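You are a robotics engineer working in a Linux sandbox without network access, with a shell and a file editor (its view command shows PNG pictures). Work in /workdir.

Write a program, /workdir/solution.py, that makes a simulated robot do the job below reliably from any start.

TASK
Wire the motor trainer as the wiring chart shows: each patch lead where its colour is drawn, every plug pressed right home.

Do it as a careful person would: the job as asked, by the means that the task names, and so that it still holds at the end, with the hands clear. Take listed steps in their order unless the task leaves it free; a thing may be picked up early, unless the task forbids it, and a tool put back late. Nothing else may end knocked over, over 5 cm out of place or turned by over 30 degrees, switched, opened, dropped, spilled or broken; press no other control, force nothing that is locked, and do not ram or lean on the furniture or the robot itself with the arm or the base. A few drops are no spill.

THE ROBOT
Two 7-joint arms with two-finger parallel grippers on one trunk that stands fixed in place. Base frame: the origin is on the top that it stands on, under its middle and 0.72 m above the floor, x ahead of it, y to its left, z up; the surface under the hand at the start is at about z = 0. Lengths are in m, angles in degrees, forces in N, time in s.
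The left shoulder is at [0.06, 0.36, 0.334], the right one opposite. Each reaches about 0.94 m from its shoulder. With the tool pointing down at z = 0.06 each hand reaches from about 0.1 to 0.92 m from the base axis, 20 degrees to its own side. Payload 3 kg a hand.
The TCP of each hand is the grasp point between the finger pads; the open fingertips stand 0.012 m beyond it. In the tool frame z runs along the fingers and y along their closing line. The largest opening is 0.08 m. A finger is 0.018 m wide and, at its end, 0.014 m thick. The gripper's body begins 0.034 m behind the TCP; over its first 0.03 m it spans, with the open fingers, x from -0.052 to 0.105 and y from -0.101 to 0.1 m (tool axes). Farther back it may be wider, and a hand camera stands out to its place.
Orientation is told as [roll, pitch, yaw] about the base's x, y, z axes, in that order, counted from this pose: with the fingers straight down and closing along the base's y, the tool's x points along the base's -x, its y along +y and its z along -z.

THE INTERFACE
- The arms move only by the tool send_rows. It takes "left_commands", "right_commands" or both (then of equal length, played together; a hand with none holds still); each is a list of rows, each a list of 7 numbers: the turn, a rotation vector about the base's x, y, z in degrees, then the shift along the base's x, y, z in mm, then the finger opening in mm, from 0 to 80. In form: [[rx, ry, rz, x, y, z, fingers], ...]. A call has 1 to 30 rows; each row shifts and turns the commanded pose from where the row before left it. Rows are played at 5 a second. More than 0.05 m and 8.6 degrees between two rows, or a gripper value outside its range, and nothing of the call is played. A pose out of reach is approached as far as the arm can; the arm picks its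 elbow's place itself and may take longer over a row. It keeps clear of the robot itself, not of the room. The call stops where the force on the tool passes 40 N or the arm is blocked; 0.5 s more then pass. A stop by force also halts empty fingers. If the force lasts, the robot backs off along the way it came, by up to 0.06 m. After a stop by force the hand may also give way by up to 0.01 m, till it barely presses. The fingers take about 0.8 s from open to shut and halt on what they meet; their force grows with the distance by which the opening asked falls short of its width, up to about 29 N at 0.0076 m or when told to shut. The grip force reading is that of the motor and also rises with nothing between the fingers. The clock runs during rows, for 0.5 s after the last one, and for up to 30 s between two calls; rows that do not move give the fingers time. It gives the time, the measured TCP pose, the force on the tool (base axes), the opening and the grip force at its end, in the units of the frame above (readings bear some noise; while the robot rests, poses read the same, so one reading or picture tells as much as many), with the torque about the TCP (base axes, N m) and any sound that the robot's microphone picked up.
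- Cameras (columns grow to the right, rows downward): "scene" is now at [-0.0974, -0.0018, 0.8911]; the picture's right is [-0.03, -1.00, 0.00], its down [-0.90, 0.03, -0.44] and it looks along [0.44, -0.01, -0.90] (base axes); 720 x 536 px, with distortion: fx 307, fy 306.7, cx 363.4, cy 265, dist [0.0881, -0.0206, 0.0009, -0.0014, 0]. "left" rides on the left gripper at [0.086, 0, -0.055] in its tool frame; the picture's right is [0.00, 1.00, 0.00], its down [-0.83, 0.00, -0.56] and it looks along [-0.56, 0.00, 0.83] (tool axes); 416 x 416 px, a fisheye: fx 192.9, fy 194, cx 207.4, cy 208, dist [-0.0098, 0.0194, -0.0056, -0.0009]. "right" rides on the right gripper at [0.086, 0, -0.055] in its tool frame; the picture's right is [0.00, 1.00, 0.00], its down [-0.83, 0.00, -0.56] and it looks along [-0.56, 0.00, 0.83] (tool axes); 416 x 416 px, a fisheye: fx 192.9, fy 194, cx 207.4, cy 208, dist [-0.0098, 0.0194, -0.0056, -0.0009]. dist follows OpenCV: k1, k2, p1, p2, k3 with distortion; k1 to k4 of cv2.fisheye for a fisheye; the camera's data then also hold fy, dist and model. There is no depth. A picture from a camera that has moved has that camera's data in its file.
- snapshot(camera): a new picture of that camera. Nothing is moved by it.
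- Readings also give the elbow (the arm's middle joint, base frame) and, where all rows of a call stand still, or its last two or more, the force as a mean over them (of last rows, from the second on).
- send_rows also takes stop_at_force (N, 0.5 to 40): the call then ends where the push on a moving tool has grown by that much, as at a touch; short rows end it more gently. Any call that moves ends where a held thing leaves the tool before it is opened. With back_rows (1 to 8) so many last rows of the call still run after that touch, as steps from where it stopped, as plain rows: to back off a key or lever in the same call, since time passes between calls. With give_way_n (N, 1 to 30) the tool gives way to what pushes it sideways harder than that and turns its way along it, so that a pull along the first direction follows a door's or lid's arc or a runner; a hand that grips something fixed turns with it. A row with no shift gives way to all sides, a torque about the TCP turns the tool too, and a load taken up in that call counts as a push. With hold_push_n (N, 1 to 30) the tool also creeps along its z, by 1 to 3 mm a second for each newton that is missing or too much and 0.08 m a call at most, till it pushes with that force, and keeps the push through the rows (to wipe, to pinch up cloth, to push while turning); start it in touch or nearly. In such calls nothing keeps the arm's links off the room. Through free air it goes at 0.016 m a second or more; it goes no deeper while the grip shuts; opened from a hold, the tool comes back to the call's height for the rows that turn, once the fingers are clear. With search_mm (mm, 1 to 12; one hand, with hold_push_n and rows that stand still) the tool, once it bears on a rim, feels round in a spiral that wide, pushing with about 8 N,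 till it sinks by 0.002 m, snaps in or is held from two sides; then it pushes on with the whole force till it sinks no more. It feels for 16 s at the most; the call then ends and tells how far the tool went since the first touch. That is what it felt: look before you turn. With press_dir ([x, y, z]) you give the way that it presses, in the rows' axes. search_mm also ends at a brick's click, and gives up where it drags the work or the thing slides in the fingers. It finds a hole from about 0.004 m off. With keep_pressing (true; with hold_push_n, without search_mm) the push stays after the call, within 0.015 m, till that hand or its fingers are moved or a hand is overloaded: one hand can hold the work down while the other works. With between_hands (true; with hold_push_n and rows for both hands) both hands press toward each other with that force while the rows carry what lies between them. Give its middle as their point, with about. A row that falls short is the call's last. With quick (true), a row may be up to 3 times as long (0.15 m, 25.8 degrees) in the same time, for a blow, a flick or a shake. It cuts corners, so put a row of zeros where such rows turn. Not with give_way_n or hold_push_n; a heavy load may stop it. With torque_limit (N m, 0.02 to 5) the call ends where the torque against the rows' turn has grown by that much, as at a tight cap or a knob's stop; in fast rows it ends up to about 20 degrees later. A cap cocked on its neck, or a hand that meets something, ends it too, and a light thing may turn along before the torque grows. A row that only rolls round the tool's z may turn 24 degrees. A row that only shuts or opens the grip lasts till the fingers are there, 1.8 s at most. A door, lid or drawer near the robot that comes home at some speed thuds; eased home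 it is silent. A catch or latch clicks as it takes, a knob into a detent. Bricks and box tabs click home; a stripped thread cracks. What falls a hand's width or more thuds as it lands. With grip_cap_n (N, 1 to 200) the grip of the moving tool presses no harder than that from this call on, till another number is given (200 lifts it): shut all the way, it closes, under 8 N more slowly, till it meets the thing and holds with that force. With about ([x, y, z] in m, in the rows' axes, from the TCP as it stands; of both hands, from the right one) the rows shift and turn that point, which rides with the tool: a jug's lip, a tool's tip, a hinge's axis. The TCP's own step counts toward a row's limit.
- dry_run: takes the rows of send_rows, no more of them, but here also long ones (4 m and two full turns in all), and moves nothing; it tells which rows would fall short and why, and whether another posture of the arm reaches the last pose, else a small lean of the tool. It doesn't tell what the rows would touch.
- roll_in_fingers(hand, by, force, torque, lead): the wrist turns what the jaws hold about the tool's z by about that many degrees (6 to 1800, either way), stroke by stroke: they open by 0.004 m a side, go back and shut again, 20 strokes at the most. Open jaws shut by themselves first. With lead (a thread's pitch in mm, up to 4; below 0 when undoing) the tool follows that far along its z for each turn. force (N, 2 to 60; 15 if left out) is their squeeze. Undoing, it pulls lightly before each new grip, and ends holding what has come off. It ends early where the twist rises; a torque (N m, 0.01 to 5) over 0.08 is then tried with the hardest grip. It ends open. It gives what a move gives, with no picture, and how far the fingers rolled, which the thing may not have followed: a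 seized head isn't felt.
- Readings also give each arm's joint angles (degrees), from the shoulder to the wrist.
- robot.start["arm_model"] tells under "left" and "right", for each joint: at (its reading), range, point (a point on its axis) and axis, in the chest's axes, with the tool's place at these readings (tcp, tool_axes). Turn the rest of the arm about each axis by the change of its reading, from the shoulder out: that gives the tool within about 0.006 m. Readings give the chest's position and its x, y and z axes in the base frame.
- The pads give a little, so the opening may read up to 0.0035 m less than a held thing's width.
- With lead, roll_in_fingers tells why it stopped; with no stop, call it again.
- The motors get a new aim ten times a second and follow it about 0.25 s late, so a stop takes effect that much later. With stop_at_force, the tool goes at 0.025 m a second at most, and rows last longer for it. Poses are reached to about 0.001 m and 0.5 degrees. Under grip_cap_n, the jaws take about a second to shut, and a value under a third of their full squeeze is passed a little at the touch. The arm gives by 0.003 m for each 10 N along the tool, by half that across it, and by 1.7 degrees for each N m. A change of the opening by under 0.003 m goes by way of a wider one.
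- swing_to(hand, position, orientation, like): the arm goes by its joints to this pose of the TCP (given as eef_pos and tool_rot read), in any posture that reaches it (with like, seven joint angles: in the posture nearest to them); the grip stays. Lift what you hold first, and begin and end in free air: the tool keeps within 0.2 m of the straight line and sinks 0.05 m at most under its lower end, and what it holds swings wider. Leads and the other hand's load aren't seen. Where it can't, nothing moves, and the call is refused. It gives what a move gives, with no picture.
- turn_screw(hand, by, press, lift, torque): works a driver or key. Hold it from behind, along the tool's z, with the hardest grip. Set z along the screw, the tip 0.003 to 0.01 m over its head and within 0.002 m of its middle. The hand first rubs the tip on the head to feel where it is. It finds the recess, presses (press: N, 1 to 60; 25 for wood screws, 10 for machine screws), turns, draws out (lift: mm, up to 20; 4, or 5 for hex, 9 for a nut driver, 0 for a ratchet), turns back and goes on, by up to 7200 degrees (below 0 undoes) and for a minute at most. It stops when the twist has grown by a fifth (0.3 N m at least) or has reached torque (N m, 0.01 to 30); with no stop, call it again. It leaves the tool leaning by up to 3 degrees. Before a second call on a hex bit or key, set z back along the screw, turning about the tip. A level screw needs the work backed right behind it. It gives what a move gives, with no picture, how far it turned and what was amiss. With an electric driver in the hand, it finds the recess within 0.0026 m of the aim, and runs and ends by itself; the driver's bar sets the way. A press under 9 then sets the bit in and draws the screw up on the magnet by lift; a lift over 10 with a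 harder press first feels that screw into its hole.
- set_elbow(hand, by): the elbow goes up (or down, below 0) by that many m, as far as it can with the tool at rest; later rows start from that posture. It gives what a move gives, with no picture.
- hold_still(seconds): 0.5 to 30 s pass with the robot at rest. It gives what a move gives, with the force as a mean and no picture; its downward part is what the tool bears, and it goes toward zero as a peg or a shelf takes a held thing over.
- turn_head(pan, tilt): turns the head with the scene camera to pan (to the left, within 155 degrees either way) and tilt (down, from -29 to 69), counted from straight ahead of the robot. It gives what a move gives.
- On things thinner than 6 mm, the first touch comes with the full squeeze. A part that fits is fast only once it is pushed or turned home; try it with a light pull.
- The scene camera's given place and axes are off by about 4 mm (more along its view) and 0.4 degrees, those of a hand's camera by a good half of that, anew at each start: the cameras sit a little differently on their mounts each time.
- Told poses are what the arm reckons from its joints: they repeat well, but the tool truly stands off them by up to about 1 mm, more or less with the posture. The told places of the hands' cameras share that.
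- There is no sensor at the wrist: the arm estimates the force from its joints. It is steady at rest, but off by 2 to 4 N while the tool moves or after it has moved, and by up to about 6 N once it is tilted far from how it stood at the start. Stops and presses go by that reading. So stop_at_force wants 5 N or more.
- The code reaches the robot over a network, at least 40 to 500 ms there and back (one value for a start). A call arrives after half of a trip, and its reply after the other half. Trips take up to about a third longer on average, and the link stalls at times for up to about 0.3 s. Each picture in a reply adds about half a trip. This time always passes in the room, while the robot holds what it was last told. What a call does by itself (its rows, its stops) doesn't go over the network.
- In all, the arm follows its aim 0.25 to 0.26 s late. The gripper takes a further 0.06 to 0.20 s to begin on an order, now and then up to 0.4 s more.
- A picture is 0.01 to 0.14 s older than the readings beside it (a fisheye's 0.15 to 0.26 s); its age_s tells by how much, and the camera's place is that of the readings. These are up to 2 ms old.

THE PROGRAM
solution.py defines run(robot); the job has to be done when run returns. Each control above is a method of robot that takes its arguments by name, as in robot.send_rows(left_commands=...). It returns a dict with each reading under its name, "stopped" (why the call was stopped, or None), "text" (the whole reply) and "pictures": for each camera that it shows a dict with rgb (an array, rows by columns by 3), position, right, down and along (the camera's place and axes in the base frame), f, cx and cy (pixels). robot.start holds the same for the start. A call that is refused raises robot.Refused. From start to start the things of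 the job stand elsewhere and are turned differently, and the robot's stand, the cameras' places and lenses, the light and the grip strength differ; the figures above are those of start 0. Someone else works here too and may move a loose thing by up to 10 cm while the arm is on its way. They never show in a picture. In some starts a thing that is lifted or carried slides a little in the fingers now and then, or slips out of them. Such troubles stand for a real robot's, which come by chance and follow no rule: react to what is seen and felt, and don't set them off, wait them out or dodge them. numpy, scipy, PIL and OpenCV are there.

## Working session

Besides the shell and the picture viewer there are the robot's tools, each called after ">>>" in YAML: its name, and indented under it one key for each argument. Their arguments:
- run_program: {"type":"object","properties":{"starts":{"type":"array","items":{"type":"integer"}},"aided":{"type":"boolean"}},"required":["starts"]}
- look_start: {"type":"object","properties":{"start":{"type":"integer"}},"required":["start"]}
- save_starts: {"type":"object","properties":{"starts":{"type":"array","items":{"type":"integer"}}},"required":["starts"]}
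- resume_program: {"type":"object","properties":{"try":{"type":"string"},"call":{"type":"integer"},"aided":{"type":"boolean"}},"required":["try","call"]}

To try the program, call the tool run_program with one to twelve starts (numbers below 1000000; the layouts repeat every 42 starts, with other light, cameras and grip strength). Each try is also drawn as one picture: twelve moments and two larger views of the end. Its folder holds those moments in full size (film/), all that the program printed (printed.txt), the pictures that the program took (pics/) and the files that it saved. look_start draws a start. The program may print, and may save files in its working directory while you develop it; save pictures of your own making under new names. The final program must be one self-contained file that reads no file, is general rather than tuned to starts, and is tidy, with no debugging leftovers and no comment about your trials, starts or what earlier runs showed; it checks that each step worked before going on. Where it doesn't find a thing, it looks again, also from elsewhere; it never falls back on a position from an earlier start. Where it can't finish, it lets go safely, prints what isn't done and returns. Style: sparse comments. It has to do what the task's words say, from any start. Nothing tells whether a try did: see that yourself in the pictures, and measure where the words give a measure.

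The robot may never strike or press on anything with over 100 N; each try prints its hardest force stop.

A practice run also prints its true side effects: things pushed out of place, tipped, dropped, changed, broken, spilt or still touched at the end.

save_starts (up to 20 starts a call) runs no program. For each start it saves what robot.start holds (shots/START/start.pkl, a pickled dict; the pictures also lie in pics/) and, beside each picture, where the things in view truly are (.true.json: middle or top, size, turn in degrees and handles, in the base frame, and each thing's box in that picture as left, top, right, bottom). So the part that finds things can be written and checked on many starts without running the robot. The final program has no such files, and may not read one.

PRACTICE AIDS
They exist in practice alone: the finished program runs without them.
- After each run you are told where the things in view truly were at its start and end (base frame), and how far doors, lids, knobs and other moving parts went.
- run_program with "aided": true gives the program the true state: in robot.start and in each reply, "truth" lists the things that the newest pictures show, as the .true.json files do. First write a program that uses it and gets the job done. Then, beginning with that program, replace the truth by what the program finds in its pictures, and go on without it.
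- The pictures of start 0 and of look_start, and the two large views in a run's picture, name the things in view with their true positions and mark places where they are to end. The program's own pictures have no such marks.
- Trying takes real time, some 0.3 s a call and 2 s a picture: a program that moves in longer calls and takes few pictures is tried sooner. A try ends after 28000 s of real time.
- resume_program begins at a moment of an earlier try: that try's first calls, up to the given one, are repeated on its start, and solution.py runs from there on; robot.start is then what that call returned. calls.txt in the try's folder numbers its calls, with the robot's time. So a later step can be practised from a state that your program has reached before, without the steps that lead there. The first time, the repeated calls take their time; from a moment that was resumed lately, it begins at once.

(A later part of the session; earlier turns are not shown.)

```bash
cd /workdir; sed -n 1,420p src/d_task.py
```

```text
PARKED = np.radians([25, -20, -90, 103, -18, 82, 0])
HOLD = 0.021
CELL = 0.0015
Grasp = namedtuple("Grasp", "cost hand q p R gap down plug")


def holding(held, face, pin, side):
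    """The tool pose that puts a held plug at (face, pin), with the fingers closing along `side`."""
    R = frame(pin, side) @ frame(held.pin, Y).T
    return face - R @ held.face, R


def moved(plug, p, R):
    return Plug(p + R @ plug.face, R @ plug.pin, plug.score)


def relative(plug, p, R):
    return Plug((plug.face - p) @ R, plug.pin @ R, plug.score)


def finger_corners(gap):
    return np.array([(x, s * y, 0.012) for x in (-0.009, 0.009) for s in (-1, 1) for y in (gap / 2, gap / 2 + 0.014)])


UPRIGHT = Plug(HOLD * Z, Z)


class Job(Mover):
    def __init__(self, robot):
        super().__init__(robot)
        self.cameras = {name: Camera() for name in ("scene", *HANDS)}
        self.wiring = {}
        self.trainer_for = {}
        self.loose = {colour: [] for colour in COLOURS}
        self.ground = None
        self.strewn = {}
        self.views = []
        self.held = {}
        self.width = {}
        self.missed = []
        self.tries = dict.fromkeys(COLOURS, 0)

    # Looking

    def view_of(self, picture, name):
        arms = [self.arms[h].spheres(self.joints(h)[None], self.gap(h)) for h in HANDS]
        robot = np.concatenate([centres[0] for centres, _ in arms]), np.concatenate([radii for _, radii in arms])
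        return View(picture, self.cameras[name], robot).survey(self.room)

    def look(self, name):
        reply = self.robot.snapshot(camera=name)
        self.listen(reply)
        return self.view_of(reply["pictures"][name], name)

    def parked(self, hand):
        return norm(self.pose(hand)[0] - self.arms[hand].fk(PARKED[None])[0][0]) < 0.02

    def park(self, hand):
        if not self.parked(hand):
            self.swing(hand, PARKED, floor=0.2)

    def look_from(self, hand, q):
        self.park(OTHER[hand])
        self.swing(hand, q, floor=0.17)
        self.settle(hand)
        return self.look(hand)

    def viewpoint(self, target, away=0.24, along=-Z, earlier=()):
        """A hand and a posture from which its camera sees the target well, and not as it was seen before."""
        poses, costs = [], []
        for _ in range(300):
            sight = unit(along + np.r_[self.rng.normal(size=2) * 0.35, 0])
            R = frame(sight, heading(self.rng.uniform(0, 360))) @ turn(Y, self.rng.uniform(0, 28))
            eye = target - away * sight
            while self.room.trainer_distance(eye - R @ EYE) < (0.09 if self.room.filled else 0.04):
                eye -= 0.01 * sight
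            if self.room.distance(target + np.linspace(0.2, 1, 10)[:, None] * (eye - target)).min() > 0.003:
                repeat = max([0] + [1 - norm(unit(target - view.position) - sight) / 0.5 for view in earlier])
                poses.append((eye - R @ EYE, R))
                costs.append(8 * (1 - sight @ unit(along)) + 2 * (1 + R[2, 2]) + 0.4 * R[0, 0] + 3 * repeat
                             + 20 * (norm(eye - target) - away))
        order = np.argsort(costs)
        for batch in (order[:10], order[10:40], order[40:120]):
            best = (np.inf, None, None)
            for hand in HANDS if len(batch) else ():
                Q, cost = self.postures(hand, [poses[i] for i in batch], other=PARKED)
                cost += np.array(costs)[batch] + 0.5 * self.parked(hand)
                if cost.min() < best[0]:
                    best = (cost.min(), hand, Q[cost.argmin()])
            if best[1]:
                return best[1:]
        raise Trouble("no place to look from")

    def study(self):
        """Finds the trainer and the chart, reads the chart and measures the cameras on the sockets."""
        room = self.room
        view = self.view_of(self.robot.start["pictures"]["scene"], "scene")
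        for head in (None, None, (0, 60), (10, 52), (-10, 66)):
            room.trainer = find_trainer(view)
            if room.trainer is not None:
                learn_white(view, room)
            room.chart = find_chart(view)
            if self.parked("left") and room.trainer is not None and room.chart is not None:
                self.wiring = read_chart(view.survey(room), room.chart)
                if self.wiring:
                    break
            for hand in HANDS:
                if room.chart is None:
                    self.shift(hand, Z * max(0.36 - self.pose(hand)[0][2], 0))
                self.park(hand)
            if head:
                self.now = self.robot.turn_head(pan=head[0], tilt=head[1])
            view = self.look("scene")
        else:
            raise Trouble("the trainer or its chart could not be made out")
        for hand in HANDS:
            self.measure_camera(hand)
        room.trainer = np.mean(list(self.trainer_for.values()), 0)
        x, y, _ = room.trainer
        self.ground = flat_grid(np.arange(0.04, x + 0.26, CELL), y + np.arange(-0.46, 0.4, CELL), 0.003)
        self.ground[room.trainer_distance(self.ground) < 0, 2] += SOCKET_TOP
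        self.strewn = {colour: np.zeros(self.ground.shape[:2], bool) for colour in COLOURS}
        for side in (1, -1):
            self.views = self.views[-1:]
            self.survey(room.on_trainer((-0.06, 0.23 * side), 0), away=0.27)
            for colour in COLOURS:
                if len(self.loose[colour]) < 2:
                    self.loose[colour] += self.search(colour, self.loose[colour])

    def measure_camera(self, hand):
        side = 1 if hand == "left" else -1
        views = []
        for yaw, pitch, height in ((0, 20, 0.17), (-60 * side, 20, 0.15), (0, 0, 0.15), (80 * side, 20, 0.15),
                                   (30, 10, 0.2), (-30, 10, 0.2), (0, 25, 0.14)):
            poses = []
            for change in (0, 15, -15, 30, -30):
                R = turn(Z, self.room.trainer[2] + yaw + change) @ turn(Y, pitch) @ DOWN
                for back in (0.01 + 0.002 * (20 - pitch), -0.02):
                    poses.append((self.room.on_trainer((0, 0), height) - back * unit(R[:, 0] * [1, 1, 0]), R))
            Q, cost = self.postures(hand, poses, other=PARKED)
            cost += 0.15 * np.arange(len(poses))
            if np.isfinite(cost.min()):
                views.append(self.look_from(hand, Q[cost.argmin()]))
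            if len(views) >= 4:
                seen = find_trainer(views[0])
                pose = calibrate(views, self.room.trainer if seen is None else seen)
                if pose is not None:
                    self.room.trainer = self.trainer_for[hand] = pose
                    learn_white(views[0], self.room)
                    self.views = [views[0].survey(self.room)]
                    return
        raise Trouble(f"the {hand} camera does not show the sockets")

    def survey(self, target, **options):
        view = self.look_from(*self.viewpoint(target, earlier=self.views, **options))
        self.views = self.views[-2:] + [view]
        self.note_cords(view)

    def note_cords(self, view):
        """Marks where each colour lies. Black cannot be told from the trainer's print and dark sides."""
        near = norm(self.ground - view.position) < 0.36
        near[near] = view.sees(self.ground[near], 0.004)
        for colour in COLOURS:
            marks = np.zeros(near.shape, np.uint8)
            marks[near] = view.read(view.likeness(colour), self.ground[near]) > (0.1 if colour == "black" else -0.3)
            if colour == "black":
                marks[self.room.trainer_distance(self.ground) < 0.012] = 0
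            _, parts, stats, _ = cv2.connectedComponentsWithStats(marks)
            lead = stats[:, cv2.CC_STAT_AREA] > (70 if colour == "black" else 8)
            lead[parts[cv2.distanceTransform(marks, cv2.DIST_L2, 3) > 7]] = False
            self.strewn[colour][near] = (lead[parts] & (marks > 0))[near]

    def inspect(self):
        """Looks at the sockets from three sides and notes which hold their plugs. Returns those not known before."""
        views, known = [], set(self.room.filled)
        for along in ((0.25, -0.75, -1), (0.7, 0, -1), (0.25, 0.75, -1)):
            with suppress(Trouble):
                place = self.viewpoint(self.room.on_trainer((0, 0)), 0.24, np.array(along), views)
                views.append(self.look_from(*place))
        heights, self.jolted = np.arange(0, 0.009, 0.001), False
        for colour, names in self.wiring.items():
            for name in names:
                socket = self.room.socket(name)
                clues = [(v, v.likeness(colour)) for v in views if unit(v.position - socket)[2] < 0.93]
                if clues:
                    total, most = plug_evidence(clues, socket + heights[:, None] * Z, np.tile(-Z, (len(heights), 1)))
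                    fit = (total / (most + 0.2)).max()
                    note(name, colour, round(fit, 2), total.argmax(), round(most[0], 2))
                    if fit < -0.1:
                        self.room.filled.pop(name, None)
                    elif fit > 0.25:
                        self.room.filled[name] = colour
        self.views = views
        return set(self.room.filled) - known

    def seated(self, colour):
        return [name for name in self.wiring[colour] if name in self.room.filled]

    def cord_length(self, colour):
        return max(CORD, 2.25 * norm(np.subtract(*(SOCKETS[name] for name in self.wiring[colour]))))

    def hanging(self, colour):
        """The height at which a lead is carried with its other plug hanging clear of everything."""
        return self.cord_length(colour) + 0.17

    def search(self, colour, known=()):
        seated = [Plug(self.room.socket(name), -Z) for name in self.seated(colour)]
        known = [*known, *seated]

        def within(P):
            away = self.room.trainer_distance(P)
            ok = (np.abs(self.room.in_trainer_frame(P)[:, 1] + 0.01) < 0.43) & (away < np.where(P[:, 2] < 0.03, 0.45, 0.09))
            for plug in known:
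                ok &= norm(P - plug.middle) < self.cord_length(colour) + 0.06
            return ok

        return find_plugs(self.views, colour, self.room, within, 2 - len(known), known)

    def locate(self, colour):
        """Looks for a lead's loose plugs, first where they were last seen and then all round."""
        seated = self.seated(colour)
        places = [self.room.on_trainer(xy, z) for xy, z in (
            ((-0.03, 0.22), 0), ((-0.03, -0.22), 0), ((0, 0), 0.04), ((-0.17, 0), 0), ((0.08, 0.2), 0),
            ((0.08, -0.2), 0), ((-0.12, 0.35), 0), ((-0.1, -0.33), 0))]
        marks = self.ground[self.strewn[colour]]
        if self.loose[colour]:
            last = np.mean([plug.middle for plug in self.loose[colour]], 0) * [1, 1, 0]
        else:
            last = np.median(marks, 0) if len(marks) else places[0]
        if seated:
            socket = self.room.socket(seated[0]) * [1, 1, 0]
            last = socket + unit(last - socket) * min(norm(last - socket), 0.85 * self.cord_length(colour))
        found = []
        for target in [last, last] + sorted(places, key=lambda place: norm(place - last)):
            if found:
                target = found[0].middle
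            try:
                self.survey(target)
            except Trouble:
                continue
            before, found = found, self.search(colour)
            if any(norm(a.middle - b.middle) < 0.015 for a, b in product(found, before)):
                break
        self.loose[colour] = found
        return found

    def lies_on(self, upper, lower):
        """Looks closely at where two leads meet, if they do. The lower one shows in more pieces."""
        near = cv2.dilate(self.strewn[lower].astype(np.uint8), np.ones((7, 7), np.uint8)) > 0
        contact = self.ground[near & self.strewn[upper]]
        if len(contact) > 2:
            with suppress(Trouble):
                middle = contact[norm(contact - contact.mean(0)).argmin()]
                view = self.look_from(*self.viewpoint(middle, away=0.14))
                note("CROSS", upper, pieces_by(view, upper, lower), lower, pieces_by(view, lower, upper))
                return pieces_by(view, lower, upper) > pieces_by(view, upper, lower)
        return False

    # Picking up

    def grasp_poses(self, colour, plug, towing):
        """Ways to take a plug from the side that leave room for the fingers, with their costs."""
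        u = plug.pin
        if not towing and u[2] < -0.4 and min(plug.at(PIN)[2], self.room.trainer_distance(plug.at(PIN))) < 0.012:
            return []
        downward = frame(u, -Z if abs(u[2]) < 0.97 else X)[:, 0]
        rolls = [0] if plug.at(0.01)[2] < 0.009 else [0, 15, -15, 35, -35, 60, -60, 90, -90]
        if towing:
            styles = list(product((1, -1), (0, -12, -24, -36, 12, 24, 36, 48)))
        else:
            styles = [(1, lean) for lean in (0, -10, -20, -32, 6, 12, 20)] + [(-1, lean) for lean in (-8, -18, -32)]
        rows = []
        for roll, (way, lean), bite in product(rolls, styles, (0.007, 0.0054, 0.0044, 0.0036, 0.003)):
            down = turn(u, roll) @ downward
            c, s = np.cos(np.radians(lean)), np.sin(np.radians(lean))
            R = frame(c * down + s * u, way * u)
            lowest = plug.face + (bite - 0.012 * c - 0.009 * abs(s)) * down
            spots = [(0.003 + 0.009 * c - 0.012 * s + (bite + RADIUS) * max(s / c, 0), (0.022, 0.015, 0.01))]
            spots += [(along - 0.009 * s, (0.024, 0.017)) for along in (-0.006, -0.02) if towing]
            cost = abs(lean) / 25 + abs(roll) / 60 + (0.007 - bite) * 100 + (0 if towing or way > 0 else 0.5)
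            rows += [(cost + (gaps[0] - gap) * 50 + 0.4 * (towing and along > 0), lowest + along * u, R, gap, down)
                     for along, gaps in spots for gap in gaps]
        others = [other.at(np.arange(0.012, -0.03, -0.004)) for plugs in self.loose.values() for other in plugs
                  if 0.006 < norm(other.middle - plug.middle) < 0.1]
        others = np.concatenate(others + [np.full((1, 3), 9.0)])
        cords = self.ground[np.any([self.strewn[c] & (c != colour and not self.seated(c)) for c in COLOURS], 0)]
        cords = cords[norm(cords - plug.face) < 0.06]
        shapes = {gap: (hand_spheres(gap)[FINGERS], finger_corners(gap)) for gap in {row[3] for row in rows}}
        cost, p, R, gap = (np.array([row[i] for row in rows]) for i in range(4))
        balls, corners = (np.array([shapes[g][i] for g in gap]) for i in range(2))
        P, tips = (p[:, None] + a[..., :3] @ np.swapaxes(R, 1, 2) for a in (balls, corners))
        floor = np.minimum(tips[..., 2], self.room.trainer_distance(tips)).min(1)
        free = (self.room.distance(P) - balls[..., 3]).min(1)
        beside = (norm(P[:, :, None] - others).min(2) - balls[..., 3] - RADIUS).min(1)
        local = np.abs((cords - p[:, None]) @ R)
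        caught = ((local[..., 0] < 0.01) & (local[..., 1] < gap[:, None] / 2 + 0.014) & (local[..., 2] < 0.014)).sum(1)
        cost += np.maximum(0.003 - beside, 0) * 200 + 2 * ramp(caught, 2, 12)
        for point in self.missed:
            cost += 2.5 * (norm(p - point) < 0.009)
        cost[(floor < 0.0007) | (free < 0.0012) | (beside < -0.001)] = np.inf
        best = {}
        for i in np.argsort(cost)[:np.isfinite(cost).sum()]:
            best.setdefault(R[i].tobytes(), (cost[i], *rows[i][1:]))
        return list(best.values())

    def plan_grasp(self, colour, plug, hands, towing=False):
        options = self.grasp_poses(colour, plug, towing)[:24]
        best = None
        for hand in hands if options else ():
            Q, costs = self.postures(hand, [o[1:3] for o in options], gap=0.022, other=PARKED)
            costs += [o[0] for o in options]
            for i in np.argsort(costs)[:np.isfinite(costs).sum()]:
                _, p, R, gap, down = options[i]
                q = self.follow(hand, Q[i], p - 0.06 * down, R)
                if q is not None and self.clearance(hand, q[None], gap, PARKED)[0] > 0.003:
                    if best is None or costs[i] < best.cost:
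                        best = Grasp(costs[i], hand, q, p, R, gap, down, plug)
                    break
        return best

    def aim_at(self, colour, grasp, towing):
        """Takes a last look from just above the plug and corrects the grasp."""
        hand = grasp.hand
        for _ in range(3):
            self.go_above(grasp)
            self.settle(hand)
            view = self.look(hand)
            clues = [(v, v.likeness(colour)) for v in self.views[-2:] + [view]]
            plug = fit_plug(clues, grasp.plug, self.room)
            total, most = plug_evidence(clues[-1:], plug.face[None], plug.pin[None])
            if total[0] < (0.3 if colour == "black" else 0.45) * max(most[0], 0.5):
                self.views = [view]
                self.loose[colour] = self.search(colour)
                if not self.loose[colour]:
                    raise Trouble(f"the {colour} plug is not where it was")
                plug = min(self.loose[colour], key=lambda p: norm(p.face - grasp.plug.face))
            self.loose[colour] = [p for p in self.loose[colour] if norm(p.middle - plug.middle) > 0.01] + [plug]
            before, grasp = grasp, self.plan_grasp(colour, plug, [hand], towing)
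            if grasp is None:
                self.missed.append(before.p)
                raise Trouble(f"no room to take the {colour} plug")
            if norm(grasp.p - before.p) < 0.015 and np.abs(grasp.q - before.q)[3:].max() < 0.5:
                return grasp
        self.go_above(grasp)
        return grasp

    def go_above(self, grasp):
        self.park(OTHER[grasp.hand])
        if abs(self.opening[grasp.hand] - grasp.gap) > 0.001:
            self.grip(grasp.hand, grasp.gap)
        self.swing(grasp.hand, grasp.q, floor=0.17)

    def pick(self, colour, grasp, height, by_cord=False):
        hand, plug = grasp.hand, grasp.plug
        self.views = []
        self.missed.append(grasp.p)
        self.line(hand, grasp.p - 0.022 * grasp.down, grasp.R, grasp.gap)
        if self.line(hand, grasp.p, stop_at_force=7):
            if norm(self.pose(hand)[0] - grasp.p) > 0.0037:
                raise Trouble(f"the fingers met something beside the {colour} plug")
            self.shift(hand, -0.0004 * grasp.down)
        width = self.width[hand] = self.grip(hand, 0)
        held = relative(plug, *self.pose(hand))
        by_pin = held.face @ held.pin < -0.005
        least, most = (0.001, 0.0052) if by_cord else (0.0022, 0.0052) if by_pin else (0.008, 0.0135)
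        if not least < width < most:
            raise Trouble(f"the {colour} plug was missed")
        self.missed.pop()
        self.loose[colour] = [other for other in self.loose[colour] if other is not plug]
        self.held[hand] = Plug(held.face * [1, 0, 1], unit(held.pin * [1, 0, 1]))
        self.shift(hand, -0.04 * grasp.down)
        self.rise(hand, height)
        self.check_hold(hand)

    def drag_by_cord(self, colour):
        """Draws a lead whose plugs cannot be taken to a better place, by the cord next to one of them."""
        marks = self.ground[self.strewn[colour]]
        target = np.median(marks, 0) if len(marks) > 60 else self.room.on_trainer((0, 0))
        if self.loose[colour]:
            target = self.rng.choice([plug.at(-0.08) for plug in self.loose[colour]])
        self.views = []
        for _ in range(3):
            self.survey(target, away=0.22)
        grasps = [self.plan_grasp(colour, piece, HANDS) for piece in find_cord(self.views, colour, self.room, self.rng)]
        if not any(grasps):
            raise Trouble(f"the {colour} lead cannot be taken anywhere")
        ends = np.array([plug.face for plug in self.loose[colour]] or [target])
        grasp = min(filter(None, grasps), key=lambda grasp: grasp.cost + 20 * norm(ends - grasp.p).min())
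        self.go_above(grasp)
        self.pick(colour, grasp, 0.14, by_cord=True)
        held, end = self.held[grasp.hand], (ends[norm(ends - grasp.p).argmin()] - grasp.p) @ grasp.R
        way = np.sign(end @ held.pin) * held.pin
        self.held[grasp.hand] = Plug(held.at(0.012) + min(norm(end), 0.08) * way, way)
        self.loose[colour] = []
        self.put_down(colour, grasp.hand)

    def check_hold(self, hand):
        if self.gap(hand) < 0.001:
            del self.held[hand]
            raise Trouble("a plug slipped out of the fingers")
        if abs(self.gap(hand) - self.width[hand]) > 0.002:
            raise Trouble("a plug slid in the fingers")

    # Laying down

    def tether(self, colour):
        """The point that the far end of the cord is tied to, and how far from it a hand may go."""
        if self.seated(colour):
            return dict(anchor=self.room.socket(self.seated(colour)[0]) + 0.045 * Z,
                        reach=self.cord_length(colour) - 0.04)
        return {}

    def good_places(self, colour, places, ahead=0.03):
        """Of pairs of a cost and a lying plug, yields the plugs that are clear of things and easy to take."""
        cords = np.any([self.strewn[c] for c in COLOURS if c != colour], 0)
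        free = cv2.distanceTransform((~cords).astype(np.uint8), cv2.DIST_L2, 3) * CELL
        ranked = []
        for cost, plug in places:
```

```bash
cd /workdir; sed -n 420,900p src/d_task.py
```

```text
        for cost, plug in places:
            P = plug.at(np.arange(ahead, -0.05, -0.01))
            if self.room.on_bench(P) and self.room.distance(P).min() > 0.03:
                i, j = np.round((P - self.ground[0, 0])[:, :2] / CELL).astype(int).T
                ranked.append((cost + 3 * ramp(free[i, j], 0.035, 0.005).mean(), plug))
        ranked = sorted(ranked, key=lambda pair: pair[0])
        for first in range(0, 100, 20):
            grasps = [(cost, self.plan_grasp(colour, plug, HANDS)) for cost, plug in ranked[first:first + 20]]
            rated = [(cost + grasp.cost, grasp.plug) for cost, grasp in grasps if grasp]
            yield from (plug for _, plug in sorted(rated, key=lambda pair: pair[0]))

    def put_down(self, colour, hand):
        """Lays the held plug where it is easy to take by its pin."""
        held, tether = self.held[hand], self.tether(colour)
        here = moved(held, *self.pose(hand))
        root = tether["anchor"] if tether else self.loose[colour][0].at(-BODY) if self.loose[colour] else here.at(-0.15)
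        places = []
        for _ in range(500):
            way = heading(self.rng.uniform(0, 360))
            away = self.rng.uniform(0.1, self.cord_length(colour) - (0.06 if tether else -0.12))
            face, bend = root * [1, 1, 0] + away * way + RADIUS * Z, self.rng.uniform(-60, 60)
            plug = Plug(face, turn(Z, bend) @ way)
            cramped = ramp(norm((face - self.arms[hand].points[1])[:2]), 0.38, 0.28)
            across = not tether and self.room.trainer_distance(np.linspace(here.face * [1, 1, 0], face, 8)).min() < 0
            effort = 4 * norm(face - here.face) + (bend / 60) ** 2 + 0.3 * norm(plug.pin - here.pin)
            places.append((effort + cramped + across, plug))
        for place in self.good_places(colour, places):
            side = np.cross(Z, place.pin)
            poses = [holding(held, place.face, turn(side, dip) @ place.pin, sign * side)
                     for dip in sorted(range(-90, 91, 15), key=abs) for sign in (1, -1)]
            p, R = next((pose for pose in poses if pose[1][2, 2] < -0.8), min(poses, key=lambda pose: pose[1][2, 2]))
            ends = np.r_[finger_corners(0.02), held.at(np.array([PIN, 0, -BODY]))] @ R.T + p
            p = p + Z * (0.002 - (ends[:, 2] - np.r_[[0] * 8, 0.002, RADIUS, RADIUS]).min())
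            (q,), (cost,) = self.postures(hand, [(p, R)], gap=0.02, other=PARKED)
            height = max(self.pose(hand)[0][2] * (not tether), 0.12)
            descent = [(p + t * (height - p[2]) * Z, R) for t in (1, 0.75, 0.5, 0.25, 0)]
            q = self.lead_in(hand, descent, q, gap=0.02) if np.isfinite(cost) else None
            if q is not None and self.route(hand, q, floor=height - 0.05, **tether):
                self.swing(hand, q, floor=height - 0.05, **tether)
                self.line(hand, p + 0.015 * Z, R)
                self.line(hand, p, stop_at_force=7)
                self.loose[colour].append(place)
                self.let_go(hand, 0.14)
                return
        raise Trouble(f"no place to lay the {colour} plug")

    def trail(self, colour, hand, socket):
        """Lets the hanging plug down beside the trainer and draws it straight on the way to the socket."""
        target, length = self.room.socket(socket) * [1, 1, 0], self.cord_length(colour)
        places = []
        for yaw, away in product(range(0, 360, 10), (0.19, 0.21, 0.23)):
            plug = Plug(target + away * heading(yaw) + RADIUS * Z, heading(yaw))
            way = target + SOCKET_TOP * Z + np.arange(0.01, 0.15, 0.02)[:, None] * plug.pin
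            crowded = sum(ramp(norm(self.room.socket(name) - way).min(), 0.04, 0.015)
                          for name in NAMES if name != socket)
            near = ramp(self.room.trainer_distance(plug.at(-BODY - CONE)), 0.1, 0.04)
            if self.room.distance(plug.at(0.09)) > 0.03:
                places.append((10 * (away - 0.19) + 1.5 * near + crowded, plug))
        for place in self.good_places(colour, places, ahead=0.07):
            away = norm((place.face - target)[:2])
            low = np.sqrt(max((length - 0.04) ** 2 - away ** 2, 0.125 ** 2))
            steps = ((away + 0.065, self.hanging(colour)), (away + 0.065, length + 0.05), (away + 0.04, length - 0.06),
                     (away - 0.08, low), (0, low), (0, 0.136))
            points = [target + d * place.pin + z * Z for d, z in steps]
            outward = np.cross(points[0] - self.arms[hand].points[1], Z)
            for lean, (R, q) in product((0, 30), self.plan_insertion(hand, socket, place.pin)):
                poses = [(p, turn(outward, lean * share) @ R) for p, share in zip(points, (1, 0.8, 0.5, 0, 0, 0))]
                q = self.lead_in(hand, poses, q)
                if q is not None and self.route(hand, q, self.hanging(colour) - 0.06):
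                    self.swing(hand, q, floor=self.hanging(colour) - 0.06)
                    self.check_hold(hand)
                    self.through(hand, poses[1:], step=0.018)
                    self.loose[colour] = [place]
                    return R
        return self.go_over(hand, socket, floor=0.12)

    # Handing over

    def taking_way(self, plug, R, roll):
        """Poses that lead to the body of a plug held by the tool R: to look, to close in, to grip.

        The hand comes slantwise, with its camera uppermost, so that the cord runs out
        between the fingers at the back and is not folded against the plug.
        """
        poses, slant = [], 0.027 * ramp(plug.pin @ R[:, 2], 0.36, 0.14)
        for angle, back, over in ((90 * np.sign(roll), 0.065, 0.015), (roll, 0.06, slant), (roll, 0, 0)):
            tool = frame(plug.pin, turn(plug.pin, angle) @ R[:, 2])
            poses.append((plug.at(-HOLD - back) + over * tool[:, 0], tool))
        return poses

    def taking_roll(self, giver):
        """The turn about the plug that leaves room between the hands."""
        own, other, rooms = hand_spheres(0.004), hand_spheres(0.026), {}
        for roll in (135, 150):
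            p, R = self.taking_way(self.held[giver], np.eye(3), roll)[-1]
            apart = norm((p + other[:, :3] @ R.T)[:, None] - own[:, :3]) - other[:, 3:] - own[:, 3]
            rooms[roll] = min(apart[~FINGERS].min(), apart[:, ~FINGERS].min(), 0.012)
        return max(rooms, key=rooms.get)

    def plan_meeting(self, colour, giver):
        """Postures in which the giver shows the plug's rear end to the other hand."""
        taker, rng, tether = OTHER[giver], self.rng, self.tether(colour)
        length, held, roll = self.cord_length(colour), self.held[giver], self.taking_roll(giver)
        dip = 44 + 0.5 * np.degrees(np.arcsin(held.pin[2]))
        floor = 0.12 if tether else self.hanging(colour) - 0.08
        for _ in range(6):
            options = []
            while len(options) < 200:
                if tether:
                    face = tether["anchor"] + rng.uniform((-0.08, -0.14, 0.06), (0.16, 0.14, 0.15))
                else:
                    face = self.room.on_trainer((0, 0), floor + 0.06) + rng.uniform((0, -0.08, 0), (0.09, 0.08, 0.04))
                way = turn(Z, (90 if giver == "left" else -90) + rng.uniform(-45, 45))
                way = way @ turn(Y, dip + rng.uniform(-13, 13)) @ turn(X, rng.uniform(-30, 30))
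                plug = Plug(face, way[:, 0])
                if tether and norm(plug.at(-0.07) - tether["anchor"]) > length - 0.09:
                    continue
                give = min((holding(held, face, plug.pin, s * way[:, 1]) for s in (1, -1)), key=lambda pose: pose[1][2, 2])
                sign = rng.choice((1, -1))
                takes = self.taking_way(plug, give[1], sign * roll)[::-1]
                fall = unit(tether["anchor"] - plug.at(-0.06)) - Z if tether else -Z
                cost = 5 * (1 + frame(plug.pin, fall)[:, 0] @ takes[0][1][:, 0])
                for hand, (p, R) in ((giver, give), (taker, takes[0])):
                    wrist = p - 0.3 * R[:, 2]
                    cost += 15 * max(0.38 - norm(wrist - self.arms[hand].points[1]), 0) + 1 + R[2, 2]
                    cost += 20 * max(0.12 - self.room.distance(np.array([wrist, p - 0.07 * R[:, 2]])).min(), 0)
                options.append((cost, give, takes, sign))
            options = sorted(options, key=lambda option: option[0])[:45]
            Q, cost = self.postures(giver, [o[1] for o in options], other=PARKED)
            Q2, cost2 = self.postures(taker, [o[2][0] for o in options], gap=0.026, other=False)
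            cost += cost2 + [0.5 * o[0] for o in options]
            for i in np.argsort(cost)[:np.isfinite(cost).sum()]:
                _, (p, R), takes, sign = options[i]
                path, back = self.trace(taker, Q2[i], takes[1:]), self.follow(giver, Q[i], p - 0.06 * R[:, 2], R)
                if path is not None and back is not None and self.clearance(taker, path, 0.026, Q[i], True).min() > 0.008:
                    if self.route(giver, Q[i], floor, **tether) and self.route(taker, path[-1], 0.17, gap=0.026, other=Q[i]):
                        return Q[i], floor, path[-1], sign * roll
        raise Trouble("no place for the hands to meet")

    def see_in_hand(self, view, colour, hand):
        """Where the plug sits in a hand that holds its pin. The pads keep it in the tool's middle plane."""
        held, (p, R) = self.held[hand], self.pose(hand)
        view.dark[:] = 0
        clues, across = [(view, view.likeness(colour))], np.cross(held.pin, Y)

        def unpack(x):
            U = np.cos(x[:, 2:]) * held.pin + np.sin(x[:, 2:]) * across
            return p + (held.at(0.01) + (x[:, :1] - 0.01) * U + x[:, 1:2] * np.cross(U, Y)) @ R.T, U @ R.T

        for spread in np.array([(0.003, 0.003, 0.25), (0.004, 0.005, 1.2)]):
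            def score(x, blur):
                return plug_evidence(clues, *unpack(x), blur)[0] - 0.01 * ((x / spread) ** 2).sum(1)

            x, _ = climb(lambda x: score(x, 0.002), np.zeros(3), spread, 6, 300)
            x, _ = climb(lambda x: score(x, 0), x, (0.001, 0.001, 0.08), 7, 80)
            F, U = unpack(x[None])
            total, most = plug_evidence(clues, F, U)
            note("in hand", x, total[0] / max(most[0], 0.3))
            if total[0] > 0.35 * max(most[0], 0.3):
                self.held[hand] = relative(Plug(F[0], U[0]), p, R)
                if abs(x[2]) > 0.45:
                    raise Trouble(f"the {colour} plug has turned in the fingers")
                return Plug(F[0], U[0])
        raise Trouble(f"the {colour} plug is not to be seen in the hand")

    def hand_over(self, colour, giver):
        taker = OTHER[giver]
        q, floor, ready, roll = self.plan_meeting(colour, giver)
        self.swing(giver, q, floor=floor, **self.tether(colour))
        self.check_hold(giver)
        self.grip(taker, 0.026)
        self.swing(taker, ready, floor=0.17)
        self.settle(taker)
        self.check_hold(giver)
        plug = self.see_in_hand(self.look(taker), colour, giver)
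        note("roll", roll)
        _, (near, R), (p, _) = self.taking_way(plug, self.pose(giver)[1], roll)
        self.line(taker, near, R)
        self.line(taker, (near + p) / 2)
        if self.line(taker, p, stop_at_force=8):
            raise Trouble("the hands met something")
        self.width[taker] = self.grip(taker, 0)
        if not 0.009 < self.width[taker] < 0.0128:
            raise Trouble(f"the {colour} plug was not taken over")
        self.held[taker] = UPRIGHT
        del self.held[giver]
        self.grip(giver, 0.022)
        self.ease(giver, -0.06 * self.aim[giver][1][:, 2])
        self.park(giver)
        self.check_hold(taker)

    # Plugging in

    def plan_insertion(self, hand, socket, cord=np.zeros(3)):
        """Turns of the tool that suit a socket, best first, each with the posture high over it."""
        poses = [holding(UPRIGHT, self.room.socket(socket), -Z, heading(yaw)) for yaw in range(0, 360, 15)]
        Q, cost = self.postures(hand, poses, gap=0.02, other=PARKED, skip=socket)
        cost += [1.5 * R[:, 0] @ cord for _, R in poses]
        plans = [(poses[i][1], self.follow(hand, Q[i], poses[i][0] + 0.08 * Z, poses[i][1]))
                 for i in np.argsort(cost)[:min(np.isfinite(cost).sum(), 6)]]
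        return [plan for plan in plans if plan[1] is not None]

    def room_to_feel(self, socket, points, R):
        """Whether the fingers keep clear of other plugs with the TCP at these points."""
        fingers = hand_spheres(0.011)[FINGERS]
        return (self.room.distance(points[:, None] + fingers[:, :3] @ R.T, socket) - fingers[:, 3]).min(1) > 0.002

    def feel_home(self, hand, socket, R):
        """Where the TCP stands when the held plug is right home. The pin feels that height on the bare face."""
        home = self.home(hand, socket, R)
        self.line(hand, home + (PIN + 0.012) * Z, R, rest=1)
        view = self.look(hand)
        _, saturation, value = view.shade()
        ring = np.array([heading(angle) for angle in range(0, 360, 20)])
        spots = self.room.socket(socket) + 0.014 * ring[:, None] + 0.005 * ring
        bare = view.read(value - 2 * saturation, spots).min(1)
        bare += 3 * self.room_to_feel(socket, home + PIN * Z + 0.014 * ring, R)
        heights = []
        for _ in range(2):
            way = ring[bare.argmax()]
            bare -= ring @ way > 0.5
            self.line(hand, home + 0.014 * way + (PIN + 0.012) * Z)
            if not self.shift(hand, -0.022 * Z, step=0.0015, stop_at_force=6):
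                raise Trouble("the held plug does not reach the trainer")
            heights.append(self.pose(hand)[0][2] - PIN_FELT)
            self.shift(hand, 0.008 * Z)
        note("felt", np.array(heights) - home[2])
        if abs(min(heights) - home[2]) > 0.0055:
            raise Trouble("the plug has shifted in the fingers")
        return np.r_[home[:2], min(heights)]

    def press(self, hand, home):
        """Presses down until the plug bears, feeling for the hole if need be. Tells whether it went right home."""
        self.line(hand, home + (PIN + 0.005) * Z)
        self.line(hand, home - 0.011 * Z, stop_at_force=15)
        heard = self.now["text"]
        note("short", self.pose(hand)[0] - home, "snap" in heard)
        if self.pose(hand)[0][2] > home[2] + 0.01:
            self.send(hand, [[0] * 7] * 3, hold_push_n=14, search_mm=5, press_dir=[0, 0, -1])
            self.aim[hand] = self.pose(hand)
            heard += self.now["text"]
            note("short", self.pose(hand)[0] - home, "snap" in heard)
        if 0.0006 < self.pose(hand)[0][2] - home[2] < 0.01:
            self.line(hand, np.r_[self.pose(hand)[0][:2], home[2] - 0.011], stop_at_force=15)
            heard += self.now["text"]
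            note("short", self.pose(hand)[0] - home, "snap" in heard)
        if "snap" in heard and self.pose(hand)[0][2] < home[2] + 0.0012:
            return True
        self.pull(hand, np.r_[self.pose(hand)[0][:2], home[2] + PIN + 0.003])
        return False

    def pull(self, hand, p):
        """Draws the held plug out of its socket; the pop that this makes is no cause for alarm."""
        jolted = self.jolted
        self.line(hand, p, step=0.006)
        self.jolted = jolted

    def sweep(self, hand, socket, home, radius):
        """Draws the held plug's pin round a socket to push cords off it."""
        over, R = home + PIN * Z, self.aim[hand][1]
        points = [over]
        for angle in range(0, 600, 20):
            ray = over + np.linspace(0, radius * min(angle / 200, 1), 12)[:, None] * heading(angle)
            points.append(ray[max(np.cumprod(self.room_to_feel(socket, ray, R)).sum() - 1, 0)])
        self.through(hand, [(p, R) for p in (*points, over + 0.003 * Z)], step=0.008)

    def home(self, hand, socket, R):
        """Where the TCP stands when the plug that it holds is right home."""
        face = place_layout(self.trainer_for[hand])[NAMES.index(socket)]
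        return np.r_[face[:2], SOCKET_TOP] - R @ UPRIGHT.face

    def go_over(self, hand, socket, cord=np.zeros(3), **limits):
        for R, q in self.plan_insertion(hand, socket, cord):
            if self.route(hand, q, **limits):
                self.swing(hand, q, **limits)
                return R
        raise Trouble(f"no room over socket {socket}")

    def draw_in(self, colour, hand, socket):
        """Comes to the socket from beyond the lead's other plug, so that the slack trails behind the hand."""
        limits = dict(floor=0.12, **self.tether(colour))
        over = self.room.socket(socket) * [1, 1, 0] + 0.136 * Z
        span = (limits["anchor"] - over) * [1, 1, 0]
        for (R, q), beyond in product(self.plan_insertion(hand, socket, unit(span))[:3], (0.08, 0.05)):
            q = self.lead_in(hand, [(over + t * (span + beyond * unit(span)), R) for t in (1, 0.5, 0)], q)
            if q is not None and self.route(hand, q, **limits):
                self.swing(hand, q, **limits)
                self.line(hand, over, R, step=0.015)
                return R
        return self.go_over(hand, socket, unit(span), **limits)

    def insert(self, colour, hand, socket):
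        """Plugs in the held plug. Where a cord keeps it from going home, that is swept aside."""
        limits = dict(floor=0.12, **self.tether(colour))
        R = (self.draw_in if self.seated(colour) else self.trail)(colour, hand, socket)
        for _ in range(3):
            self.check_hold(hand)
            home = self.feel_home(hand, socket, R)
            for radius in (0, 0.018, 0.03):
                self.check_hold(hand)
                if radius:
                    self.sweep(hand, socket, home, radius)
                    note(self.look(hand) and "")
                if self.press(hand, home):
                    self.room.filled[socket] = colour
                    self.tries[colour] = 0
                    return self.let_go(hand, self.loop_height(colour), aside=0.03 * R[:, 0])
            self.rise(hand, 0.15)
            R = self.go_over(hand, socket, R[:, 0], **limits)
        raise Trouble(f"the {colour} plug did not go into socket {socket}")

    def take_seated(self, socket):
        """Grips the plug in a socket and returns the hand that holds it."""
        hands = [hand for hand in HANDS[::1 if SOCKETS[socket][1] > 0 else -1] if self.plan_insertion(hand, socket)]
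        if not hands:
            raise Trouble(f"no room over socket {socket}")
        hand = hands[0]
        cord = unit(sum(self.room.socket(name) - self.room.socket(socket) for name in self.wiring[self.room.filled[socket]]))
        self.park(OTHER[hand])
        self.grip(hand, 0.02)
        home = self.home(hand, socket, self.go_over(hand, socket, cord, floor=0.17))
        self.line(hand, home + 0.04 * Z)
        self.line(hand, home + 0.002 * Z, stop_at_force=11)
        if self.pose(hand)[0][2] > home[2] + 0.009:
            raise Trouble(f"the fingers met something over socket {socket}")
        self.width[hand] = self.grip(hand, 0)
        if self.width[hand] < 0.006:
            del self.room.filled[socket]
        if not 0.009 < self.width[hand] < 0.0135:
            raise Trouble(f"the plug in socket {socket} was missed")
        return hand

    def press_again(self, socket):
        hand = self.take_seated(socket)
        self.shift(hand, -0.018 * Z, stop_at_force=15)
        self.let_go(hand, self.loop_height(self.room.filled[socket]), aside=0.03 * self.aim[hand][1][:, 0])

    def plug_anew(self, socket):
        """Pulls a plug out and puts it in again, so that the lead's loose plug comes to lie elsewhere."""
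        hand = self.take_seated(socket)
        self.pull(hand, self.pose(hand)[0] + 0.03 * Z)
        colour = self.room.filled.pop(socket)
        self.held[hand], self.loose[colour] = UPRIGHT, []
        self.rise(hand, self.hanging(colour))
        self.insert(colour, hand, socket)

    def loop_height(self, colour):
        """The height over which the fingers cannot catch in a plugged lead."""
        return 0.13 + self.cord_length(colour) / 2

    def let_go(self, hand, height, aside=np.zeros(3)):
        self.held.pop(hand, None)
        self.aim[hand] = self.pose(hand)
        self.grip(hand, 0.02)
        self.ease(hand, 0.025 * Z)
        if aside.any() and self.way_is_free(hand, 0.035 * Z + aside):
            self.ease(hand, 0.035 * Z + aside)
        self.rise(hand, height, gently=True)
        self.settle(hand)
        self.views = [self.look(hand)]

    # The whole job

    def seat_plug(self, colour):
        plugs, seated = self.loose[colour], self.seated(colour)
        note(colour, [(p.face, p.pin, round(p.score, 2)) for p in plugs])
        free = [name for name in self.wiring[colour] if name not in self.room.filled]
        options = []
        for plug in plugs:
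            socket = min(free, key=lambda name: norm(self.room.socket(name) - plug.face) - 3 * abs(SOCKETS[name][1]))
            grasp = self.plan_grasp(colour, plug, [hand for hand in HANDS if self.plan_insertion(OTHER[hand], socket)])
            options += [(grasp.cost, grasp, socket)] if grasp else []
        if min([np.inf] + [option[0] for option in options]) > 3:
            grasps = [self.plan_grasp(colour, plug, HANDS, towing=True) for plug in plugs]
            options += [(grasp.cost + 2, grasp, None) for grasp in grasps if grasp]
        cost, grasp, socket = min(options, key=lambda option: option[0], default=(np.inf, None, None))
        note("cost", cost, socket)
        self.tries[colour] += 1
        if grasp is None or self.tries[colour] % 4 == 0 or (seated and cost > 7):
            return self.plug_anew(seated[0]) if seated else self.drag_by_cord(colour)
        grasp = self.aim_at(colour, grasp, towing=socket is None)
        self.pick(colour, grasp, 0.11 if seated or socket is None else self.hanging(colour))
        if socket is None:
            return self.put_down(colour, grasp.hand)
        self.hand_over(colour, grasp.hand)
        self.insert(colour, OTHER[grasp.hand], socket)

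    def withdraw(self, hand):
        """Opens a hand, backs it away and parks it, as far as that can be done."""
        self.held.pop(hand, None)
        if self.parked(hand):
            return
        self.aim[hand] = p, R = self.pose(hand)
        if self.opening[hand] == 0:
            self.grip(hand, self.gap(hand) + 0.008)
        for way in (-R[:, 2], Z - R[:, 2], Z):
            q = self.follow(hand, self.joints(hand), p + 0.05 * unit(way), R)
            if q is not None and np.diff(self.clearance(hand, np.array([self.joints(hand), q])))[0] > -0.002:
                with suppress(Trouble):
                    self.ease(hand, 0.05 * unit(way))
                    break
        for height in (0.3, 0.35, 0.4):
            with suppress(Trouble):
                self.rise(hand, height, gently=True)
                self.grip(hand, 0.079)
                return self.park(hand)
        with suppress(Trouble):
            self.shift(hand, Z * max(0.42 - self.pose(hand)[0][2], 0), stop_at_force=35)
            self.hop(hand, PARKED)

    def recover(self, colour):
        """Frees the hands after a step has failed."""
        for hand in sorted(HANDS, key=lambda h: h in self.held):
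            if hand in self.held and self.gap(hand) > 0.001:
                self.aim[hand] = self.pose(hand)
                with suppress(Trouble):
                    self.put_down(colour, hand)
            self.withdraw(hand)
        self.views = []

    def urgency(self, colour):
        """Lower for the lead that should be seen to sooner."""
        if self.seated(colour):
            return 0.3 * self.tries[colour] - 1
        places = [plug.face for plug in self.loose[colour]]
        away = self.room.trainer_distance(np.array(places)).mean() if places else 0.5
        return away + 2 * self.cord_length(colour) + 0.15 * self.tries[colour]

    def choose(self, todo):
        """Locates the most urgent lead or, where others lie across it, the uppermost of them."""
        colour, passed = min(todo, key=self.urgency), []
        while colour:
            passed.append(colour)
            self.locate(colour)
            others = [c for c in todo if c not in passed and self.tries[c] < 6]
            colour = next((c for c in others if self.lies_on(c, colour)), None)
        return passed[-1]

    def attempt(self, colour, step, *arguments):
        try:
            step(*arguments)
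        except Trouble as trouble:
            print(trouble)
            self.recover(colour)

    def work(self):
        self.study()
        note(self.wiring, self.room.trainer, self.room.chart, {c: len(p) for c, p in self.loose.items()})
        doubtful, pressed, checked = set(), Counter(), False
        for _ in range(110):
            if self.jolted:
                doubtful |= self.inspect() | set(self.room.filled)
            doubtful = {name for name in doubtful if name in self.room.filled and pressed[name] < 2}
            todo = [colour for colour in COLOURS if len(self.seated(colour)) < 2 and self.tries[colour] < 10]
            if todo:
                colour, checked = self.choose(todo), False
                self.attempt(colour, self.seat_plug, colour)
            elif doubtful:
                name, checked = min(doubtful), False
                doubtful.remove(name)
                pressed[name] += 1
                self.attempt(self.room.filled[name], self.press_again, name)
            elif checked:
                break
            else:
                doubtful, checked = {name for name in self.inspect() if not pressed[name]}, True

    def finish(self):
        for hand in HANDS:
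            self.withdraw(hand)
        note(self.look("scene") and "")
        if not self.wiring:
            print("Not done: no lead is plugged in.")
        for colour, names in (self.wiring or {}).items():
            if len(self.seated(colour)) < 2:
                print(f"Not done: the {colour} lead does not join {names[0]} and {names[1]}.")


def run(robot):
    job = Job(robot)
    try:
```

```bash
cd /workdir; tail -8 src/d_task.py; cat dev.py; cat build.sh final.sh tr.sh tb.sh; cat off.py; cat lg.py fin.py ed.py
```

```text
def run(robot):
    job = Job(robot)
    try:
        job.work()
    except Trouble as trouble:
        print(trouble)
    job.finish()


class Spy:
    """Development only: logs every call."""
    def __init__(self, robot):
        self.r = robot; self.start = robot.start; self.Refused = robot.Refused
        self.log = []; self.last = robot.start; self.n = 0; self.job = None; self.states = {}
        self.out = open('trace.txt', 'w')
        import time; self.time = time; self.t0 = time.time()
    def note(self, *a):
        with np.printoptions(precision=4, suppress=True, linewidth=300, legacy='1.25'):
            print('[%d %.0fs %.0fr]' % (self.n, self.last.get('clock', 0), self.time.time() - self.t0), *a, file=self.out); self.out.flush()
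    def keep(self):
        import pickle, zlib
        def plain(v):
            if isinstance(v, (Plug, Room, Arm, Camera)): return ('@', type(v).__name__, {k: plain(x) for k, x in v.__dict__.items() if k != 'grid'})
            if isinstance(v, dict): return {k: plain(x) for k, x in v.items() if k not in ('pictures', 'truth')}
            if isinstance(v, list): return [plain(x) for x in v]
            return v
        self.states[self.n] = zlib.compress(pickle.dumps({k: plain(v) for k, v in self.job.__dict__.items() if k not in ('robot', 'views', 'ground', 'study', 'routes')}))
    def __getattr__(self, name):
        def call(**k):
            import sys
            f = sys._getframe(1); names = []
            while f and f.f_code.co_name not in ('run', 'work'): names.append(f.f_code.co_name); f = f.f_back
            tag = '>'.join(n for n in names[::-1] if n not in ('seat_plug', 'look', 'send', 'look_from', 'shift', '_seat', 'wire', 'attempt', '_study', 'hop', 'play', '_insp'))
            try: r = getattr(self.r, name)(**k)
            except self.Refused as e:
                self.keep(); self.note('REFUSED', name, tag, str(e)[:300], k if name == 'swing_to' else ''); raise
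            self.n += 1
            if name == 'snapshot':
                self.keep()
                self.log.append((tag, k['camera'], dict(pictures=r['pictures'], n=self.n)))
                self.note('snap', len(self.log) - 1, k['camera'], tag)
            else:
                self.last = r
                h = k.get('hand') or ('left' if 'left_commands' in k else 'right')
                heard = [l for l in r['text'].split('\n') if 'heard' in l]
                self.note('   ', tag, h[0], r[h + '_eef_pos'], [round(a) for a in r[h + '_tool_rot']], 'F', r[h + '_ft_force'], 'gap', r[h + '_finger_gap'], *heard, (r['stopped'] or '')[:90], *[l[:200] for l in r['text'].split('\n') if 'short' in l or 'reach' in l])
            return r
        return call
    def save(self):
        import pickle
        self.keep()
        pickle.dump(self.log, open('log.pkl', 'wb')); pickle.dump(self.states, open('states.pkl', 'wb'))


def revive(blob):
    import pickle, zlib
    def back(v):
        if isinstance(v, tuple) and len(v) == 3 and isinstance(v[0], str) and v[0] == '@':
            o = globals()[v[1]].__new__(globals()[v[1]]); o.__dict__.update(back(v[2]))
            if v[1] == 'Camera': o.grid = None
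            return o
        if isinstance(v, dict): return {k: back(x) for k, x in v.items()}
        if isinstance(v, list): return [back(x) for x in v]
        return v
    d = back(pickle.loads(zlib.decompress(blob)))
    class R: start = dict(d['now'], arm_model=None)
    job = Job.__new__(Job)
    real = Mover.__init__; Mover.__init__ = lambda s, r: None
    Job.__init__(job, None); Mover.__init__ = real
    job.barred = {h: [] for h in HANDS}; job.jolted = False; job.routes = {}; job.__dict__.update(d); job.views = []
    if job.room.trainer is not None and job.strewn:
        x, y, _ = job.room.trainer
        job.ground = flat_grid(np.arange(0.04, 0.62, CELL), np.arange(-0.44, 0.52, CELL), 0.003)
        if job.ground.shape[:2] != job.strewn['red'].shape: job.ground = flat_grid(np.arange(0.04, x + 0.26, CELL), y + np.arange(-0.46, 0.4, CELL), 0.003)
        job.ground[job.room.trainer_distance(job.ground) < 0, 2] += SOCKET_TOP
    return job


RESUME = None
LIMIT = 999
CAP = 3600
CLOSE = False
FORCE = FIRST = None
class Stop(BaseException): pass
_seat0 = Job.seat_plug
def _seat(self, *a, **k):
    global LIMIT, FORCE
    LIMIT -= 1
    if LIMIT < 0 or self.now.get('clock', 0) > CAP: raise Stop()
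    if isinstance(self.robot, Spy): self.robot.keep(); note('=====', *a)
    if FORCE:
        f, FORCE = FORCE, None
        return f(self)
    return _seat0(self, *a, **k)
Job.seat_plug = _seat
_trouble = Trouble.__init__
def _tr(self, *a):
    _trouble(self, *a)
    if 'SPY' in globals(): SPY.note('TROUBLE', *a); SPY.states.setdefault(SPY.n, None) or SPY.keep()
Trouble.__init__ = _tr
def run(robot):
    global note, SPY
    SPY = spy = Spy(robot); note = spy.note
    try:
        if RESUME:
            import base64
            spy.job = job = revive(base64.b64decode(RESUME[1])); job.robot = spy; spy.n = RESUME[0]
            job.study = lambda: None
            job.study = type('S', (), {'__call__': lambda s: job.__dict__.pop('study')})()
        else: spy.job = job = Job(spy)
        if FIRST: FIRST(job); raise Stop()
        job.work(); job.finish()
    except Stop: pass
    except Exception:
        import traceback; spy.note(traceback.format_exc()); print(traceback.format_exc()[-300:])
    spy.save()

SHAKE = False
_inspect = Job.inspect
def _insp(self):
    global SHAKE
    r = _inspect(self)
    if SHAKE and len(self.room.filled) == 12:
        SHAKE = False; return set(self.room.filled)
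    return r
Job.inspect = _insp
#!/bin/sh
# build.sh [run call]
cd /workdir; cat src/a_core.py src/b_vision.py src/c_motion.py src/d_task.py dev.py > solution.py
if [ -n "$1" ]; then python3 -c "
import pickle,base64,sys
s=pickle.load(open('$1/states.pkl','rb'))[$2]
print('RESUME =',repr(($2,base64.b64encode(s).decode())))" >> solution.py; fi
python3 -m py_compile solution.py
#!/bin/sh
cd /workdir; cat src/a_core.py src/b_vision.py src/c_motion.py src/d_task.py | grep -v '^ *note(' > solution.py
python3 -m py_compile solution.py; cp solution.py final_copy.py; wc -l solution.py; grep -c "note(" solution.py
#!/bin/sh
# tr.sh RUN from to : compact trace
awk -v a=${2:-0} -v b=${3:-99999} '{n=substr($1,2)+0; if (substr($1,1,1)!="[" || (n>=a && n<=b)) print}' $1/trace.txt | grep -v -e 'settle' -e '>park>' -e '^  ' -e "^\[[^]]*\] {" | sed -e 's/ [0-9]*r\]/]/' -e 's/    */ /g' -e 's/array//g' -e 's/stopped in row.*hand): //' | cut -c1-${4:-170}
#!/bin/sh
# tb.sh RUN : troubles with their context
for d in runs/$1_start*; do echo "== ${d##*start}: $(grep -c ===== $d/trace.txt) steps"; awk '/=====/{c=$NF} /passed its limit/{print "   40N", $1, $4, $5} /TROUBLE/{split(prev,a," "); sub(/ [0-9]*s [0-9]*r\] TROUBLE/,"]"); print c, $0, "<", a[4]} !/TROUBLE/{prev=$0}' $d/trace.txt | head -${2:-12} | cut -c1-110; done
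# offline access to a logged run: from off import *; job,view=at('runs/X',snap_index)
import pickle,numpy as np
exec(''.join(open('/workdir/'+f).read() for f in ('src/a_core.py','src/b_vision.py','src/c_motion.py','src/d_task.py','dev.py')))
note=lambda *a:print(*a)
np.set_printoptions(precision=4,suppress=True,linewidth=200,legacy='1.25')
_c={}
def load(run):
    if run not in _c: _c[run]=pickle.load(open(run+'/log.pkl','rb')),pickle.load(open(run+'/states.pkl','rb'))
    return _c[run]
def state(run,n):
    j=revive(load(run)[1][n]); j.robot=None; return j
def at(run,i):
    t,c,r=load(run)[0][i]; j=state(run,r['n']); return j,j.view_of(r['pictures'][c],c)
_st=state
def state(run,n):
    j=_st(run,n)
    j.__dict__.setdefault('barred',{h:[] for h in HANDS})
    return j
# lg.py "run:n1,n2.. run2:n.." ncols scale : first snapshot at or after each call number
import sys,pickle,numpy as np
from grid import *
ims=[];lb=[]
for part in sys.argv[1].split():
    run,ns=part.split(':'); L=pickle.load(open('runs/'+run.replace('_','_start')+'/log.pkl','rb'))
    for n in ns.split(','):
        t,c,r=next((l for l in L if l[2]['n']>=int(n)),L[-1])[:3]; im=r['pictures'][c]['rgb'][...,::-1]
        if c=='scene': im=cv2.resize(im[60:340,220:500],(416,416),interpolation=cv2.INTER_CUBIC)
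        ims.append(im); lb.append(f"{run} {r['n']} {t} {c[0]}")
grid(ims,int(sys.argv[2]) if len(sys.argv)>2 else 4,'v/a.png',float(sys.argv[3]) if len(sys.argv)>3 else 1,lb)
# fin.py RUNPREFIX : last inspection pictures of each start, and the orange presses
import sys,glob,pickle,re,numpy as np
from grid import *
ims=[];lb=[]
for d in sorted(glob.glob('runs/'+sys.argv[1]+'_*')):
    L=pickle.load(open(d+'/log.pkl','rb'))
    V=[l for l in L if l[0].startswith('inspect')][-3:]
    for t,c,r in (V[0],V[1]):
        ims.append(cv2.resize(r['pictures'][c]['rgb'][40:340,58:358,::-1],(416,416),interpolation=cv2.INTER_CUBIC)); lb.append(d[5:])
    T=open(d+'/trace.txt').read().split('\n'); col=None; out=[]
    for i,l in enumerate(T):
        if '=====' in l: col=l.split()[-1]
        if '] short' in l: last=l
        if 'insert>let_go>grip' in l and col=='orange': out.append(last.split('short')[1])
    print(d[5:],out,[l.split('] ')[1] for l in T if re.search(r'\] (COUNT|ENC) orange',l)][-2:])
grid(ims,4,'v/a.png',1,lb)
# helper: replace a whole method / text in src files
import re
def rep(f,old,new):
    s=open('src/'+f).read(); assert s.count(old)==1,(s.count(old),old); open('src/'+f,'w').write(s.replace(old,new))
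def method(f,name,new):
    s=open('src/'+f).read(); m=re.search(r'^( *)def %s\('%name,s,re.M); ind=m.group(1)
    e=re.compile(r'\n\n+(?= {0,%d}\S)'%len(ind)).search(s,m.end()); end=e.start()+1 if e else len(s)
    new=new.strip('\n')+'\n' if new.strip() else ''
    if not new: end=e.end()
    open('src/'+f,'w').write(s[:m.start()]+new+s[end:])
```

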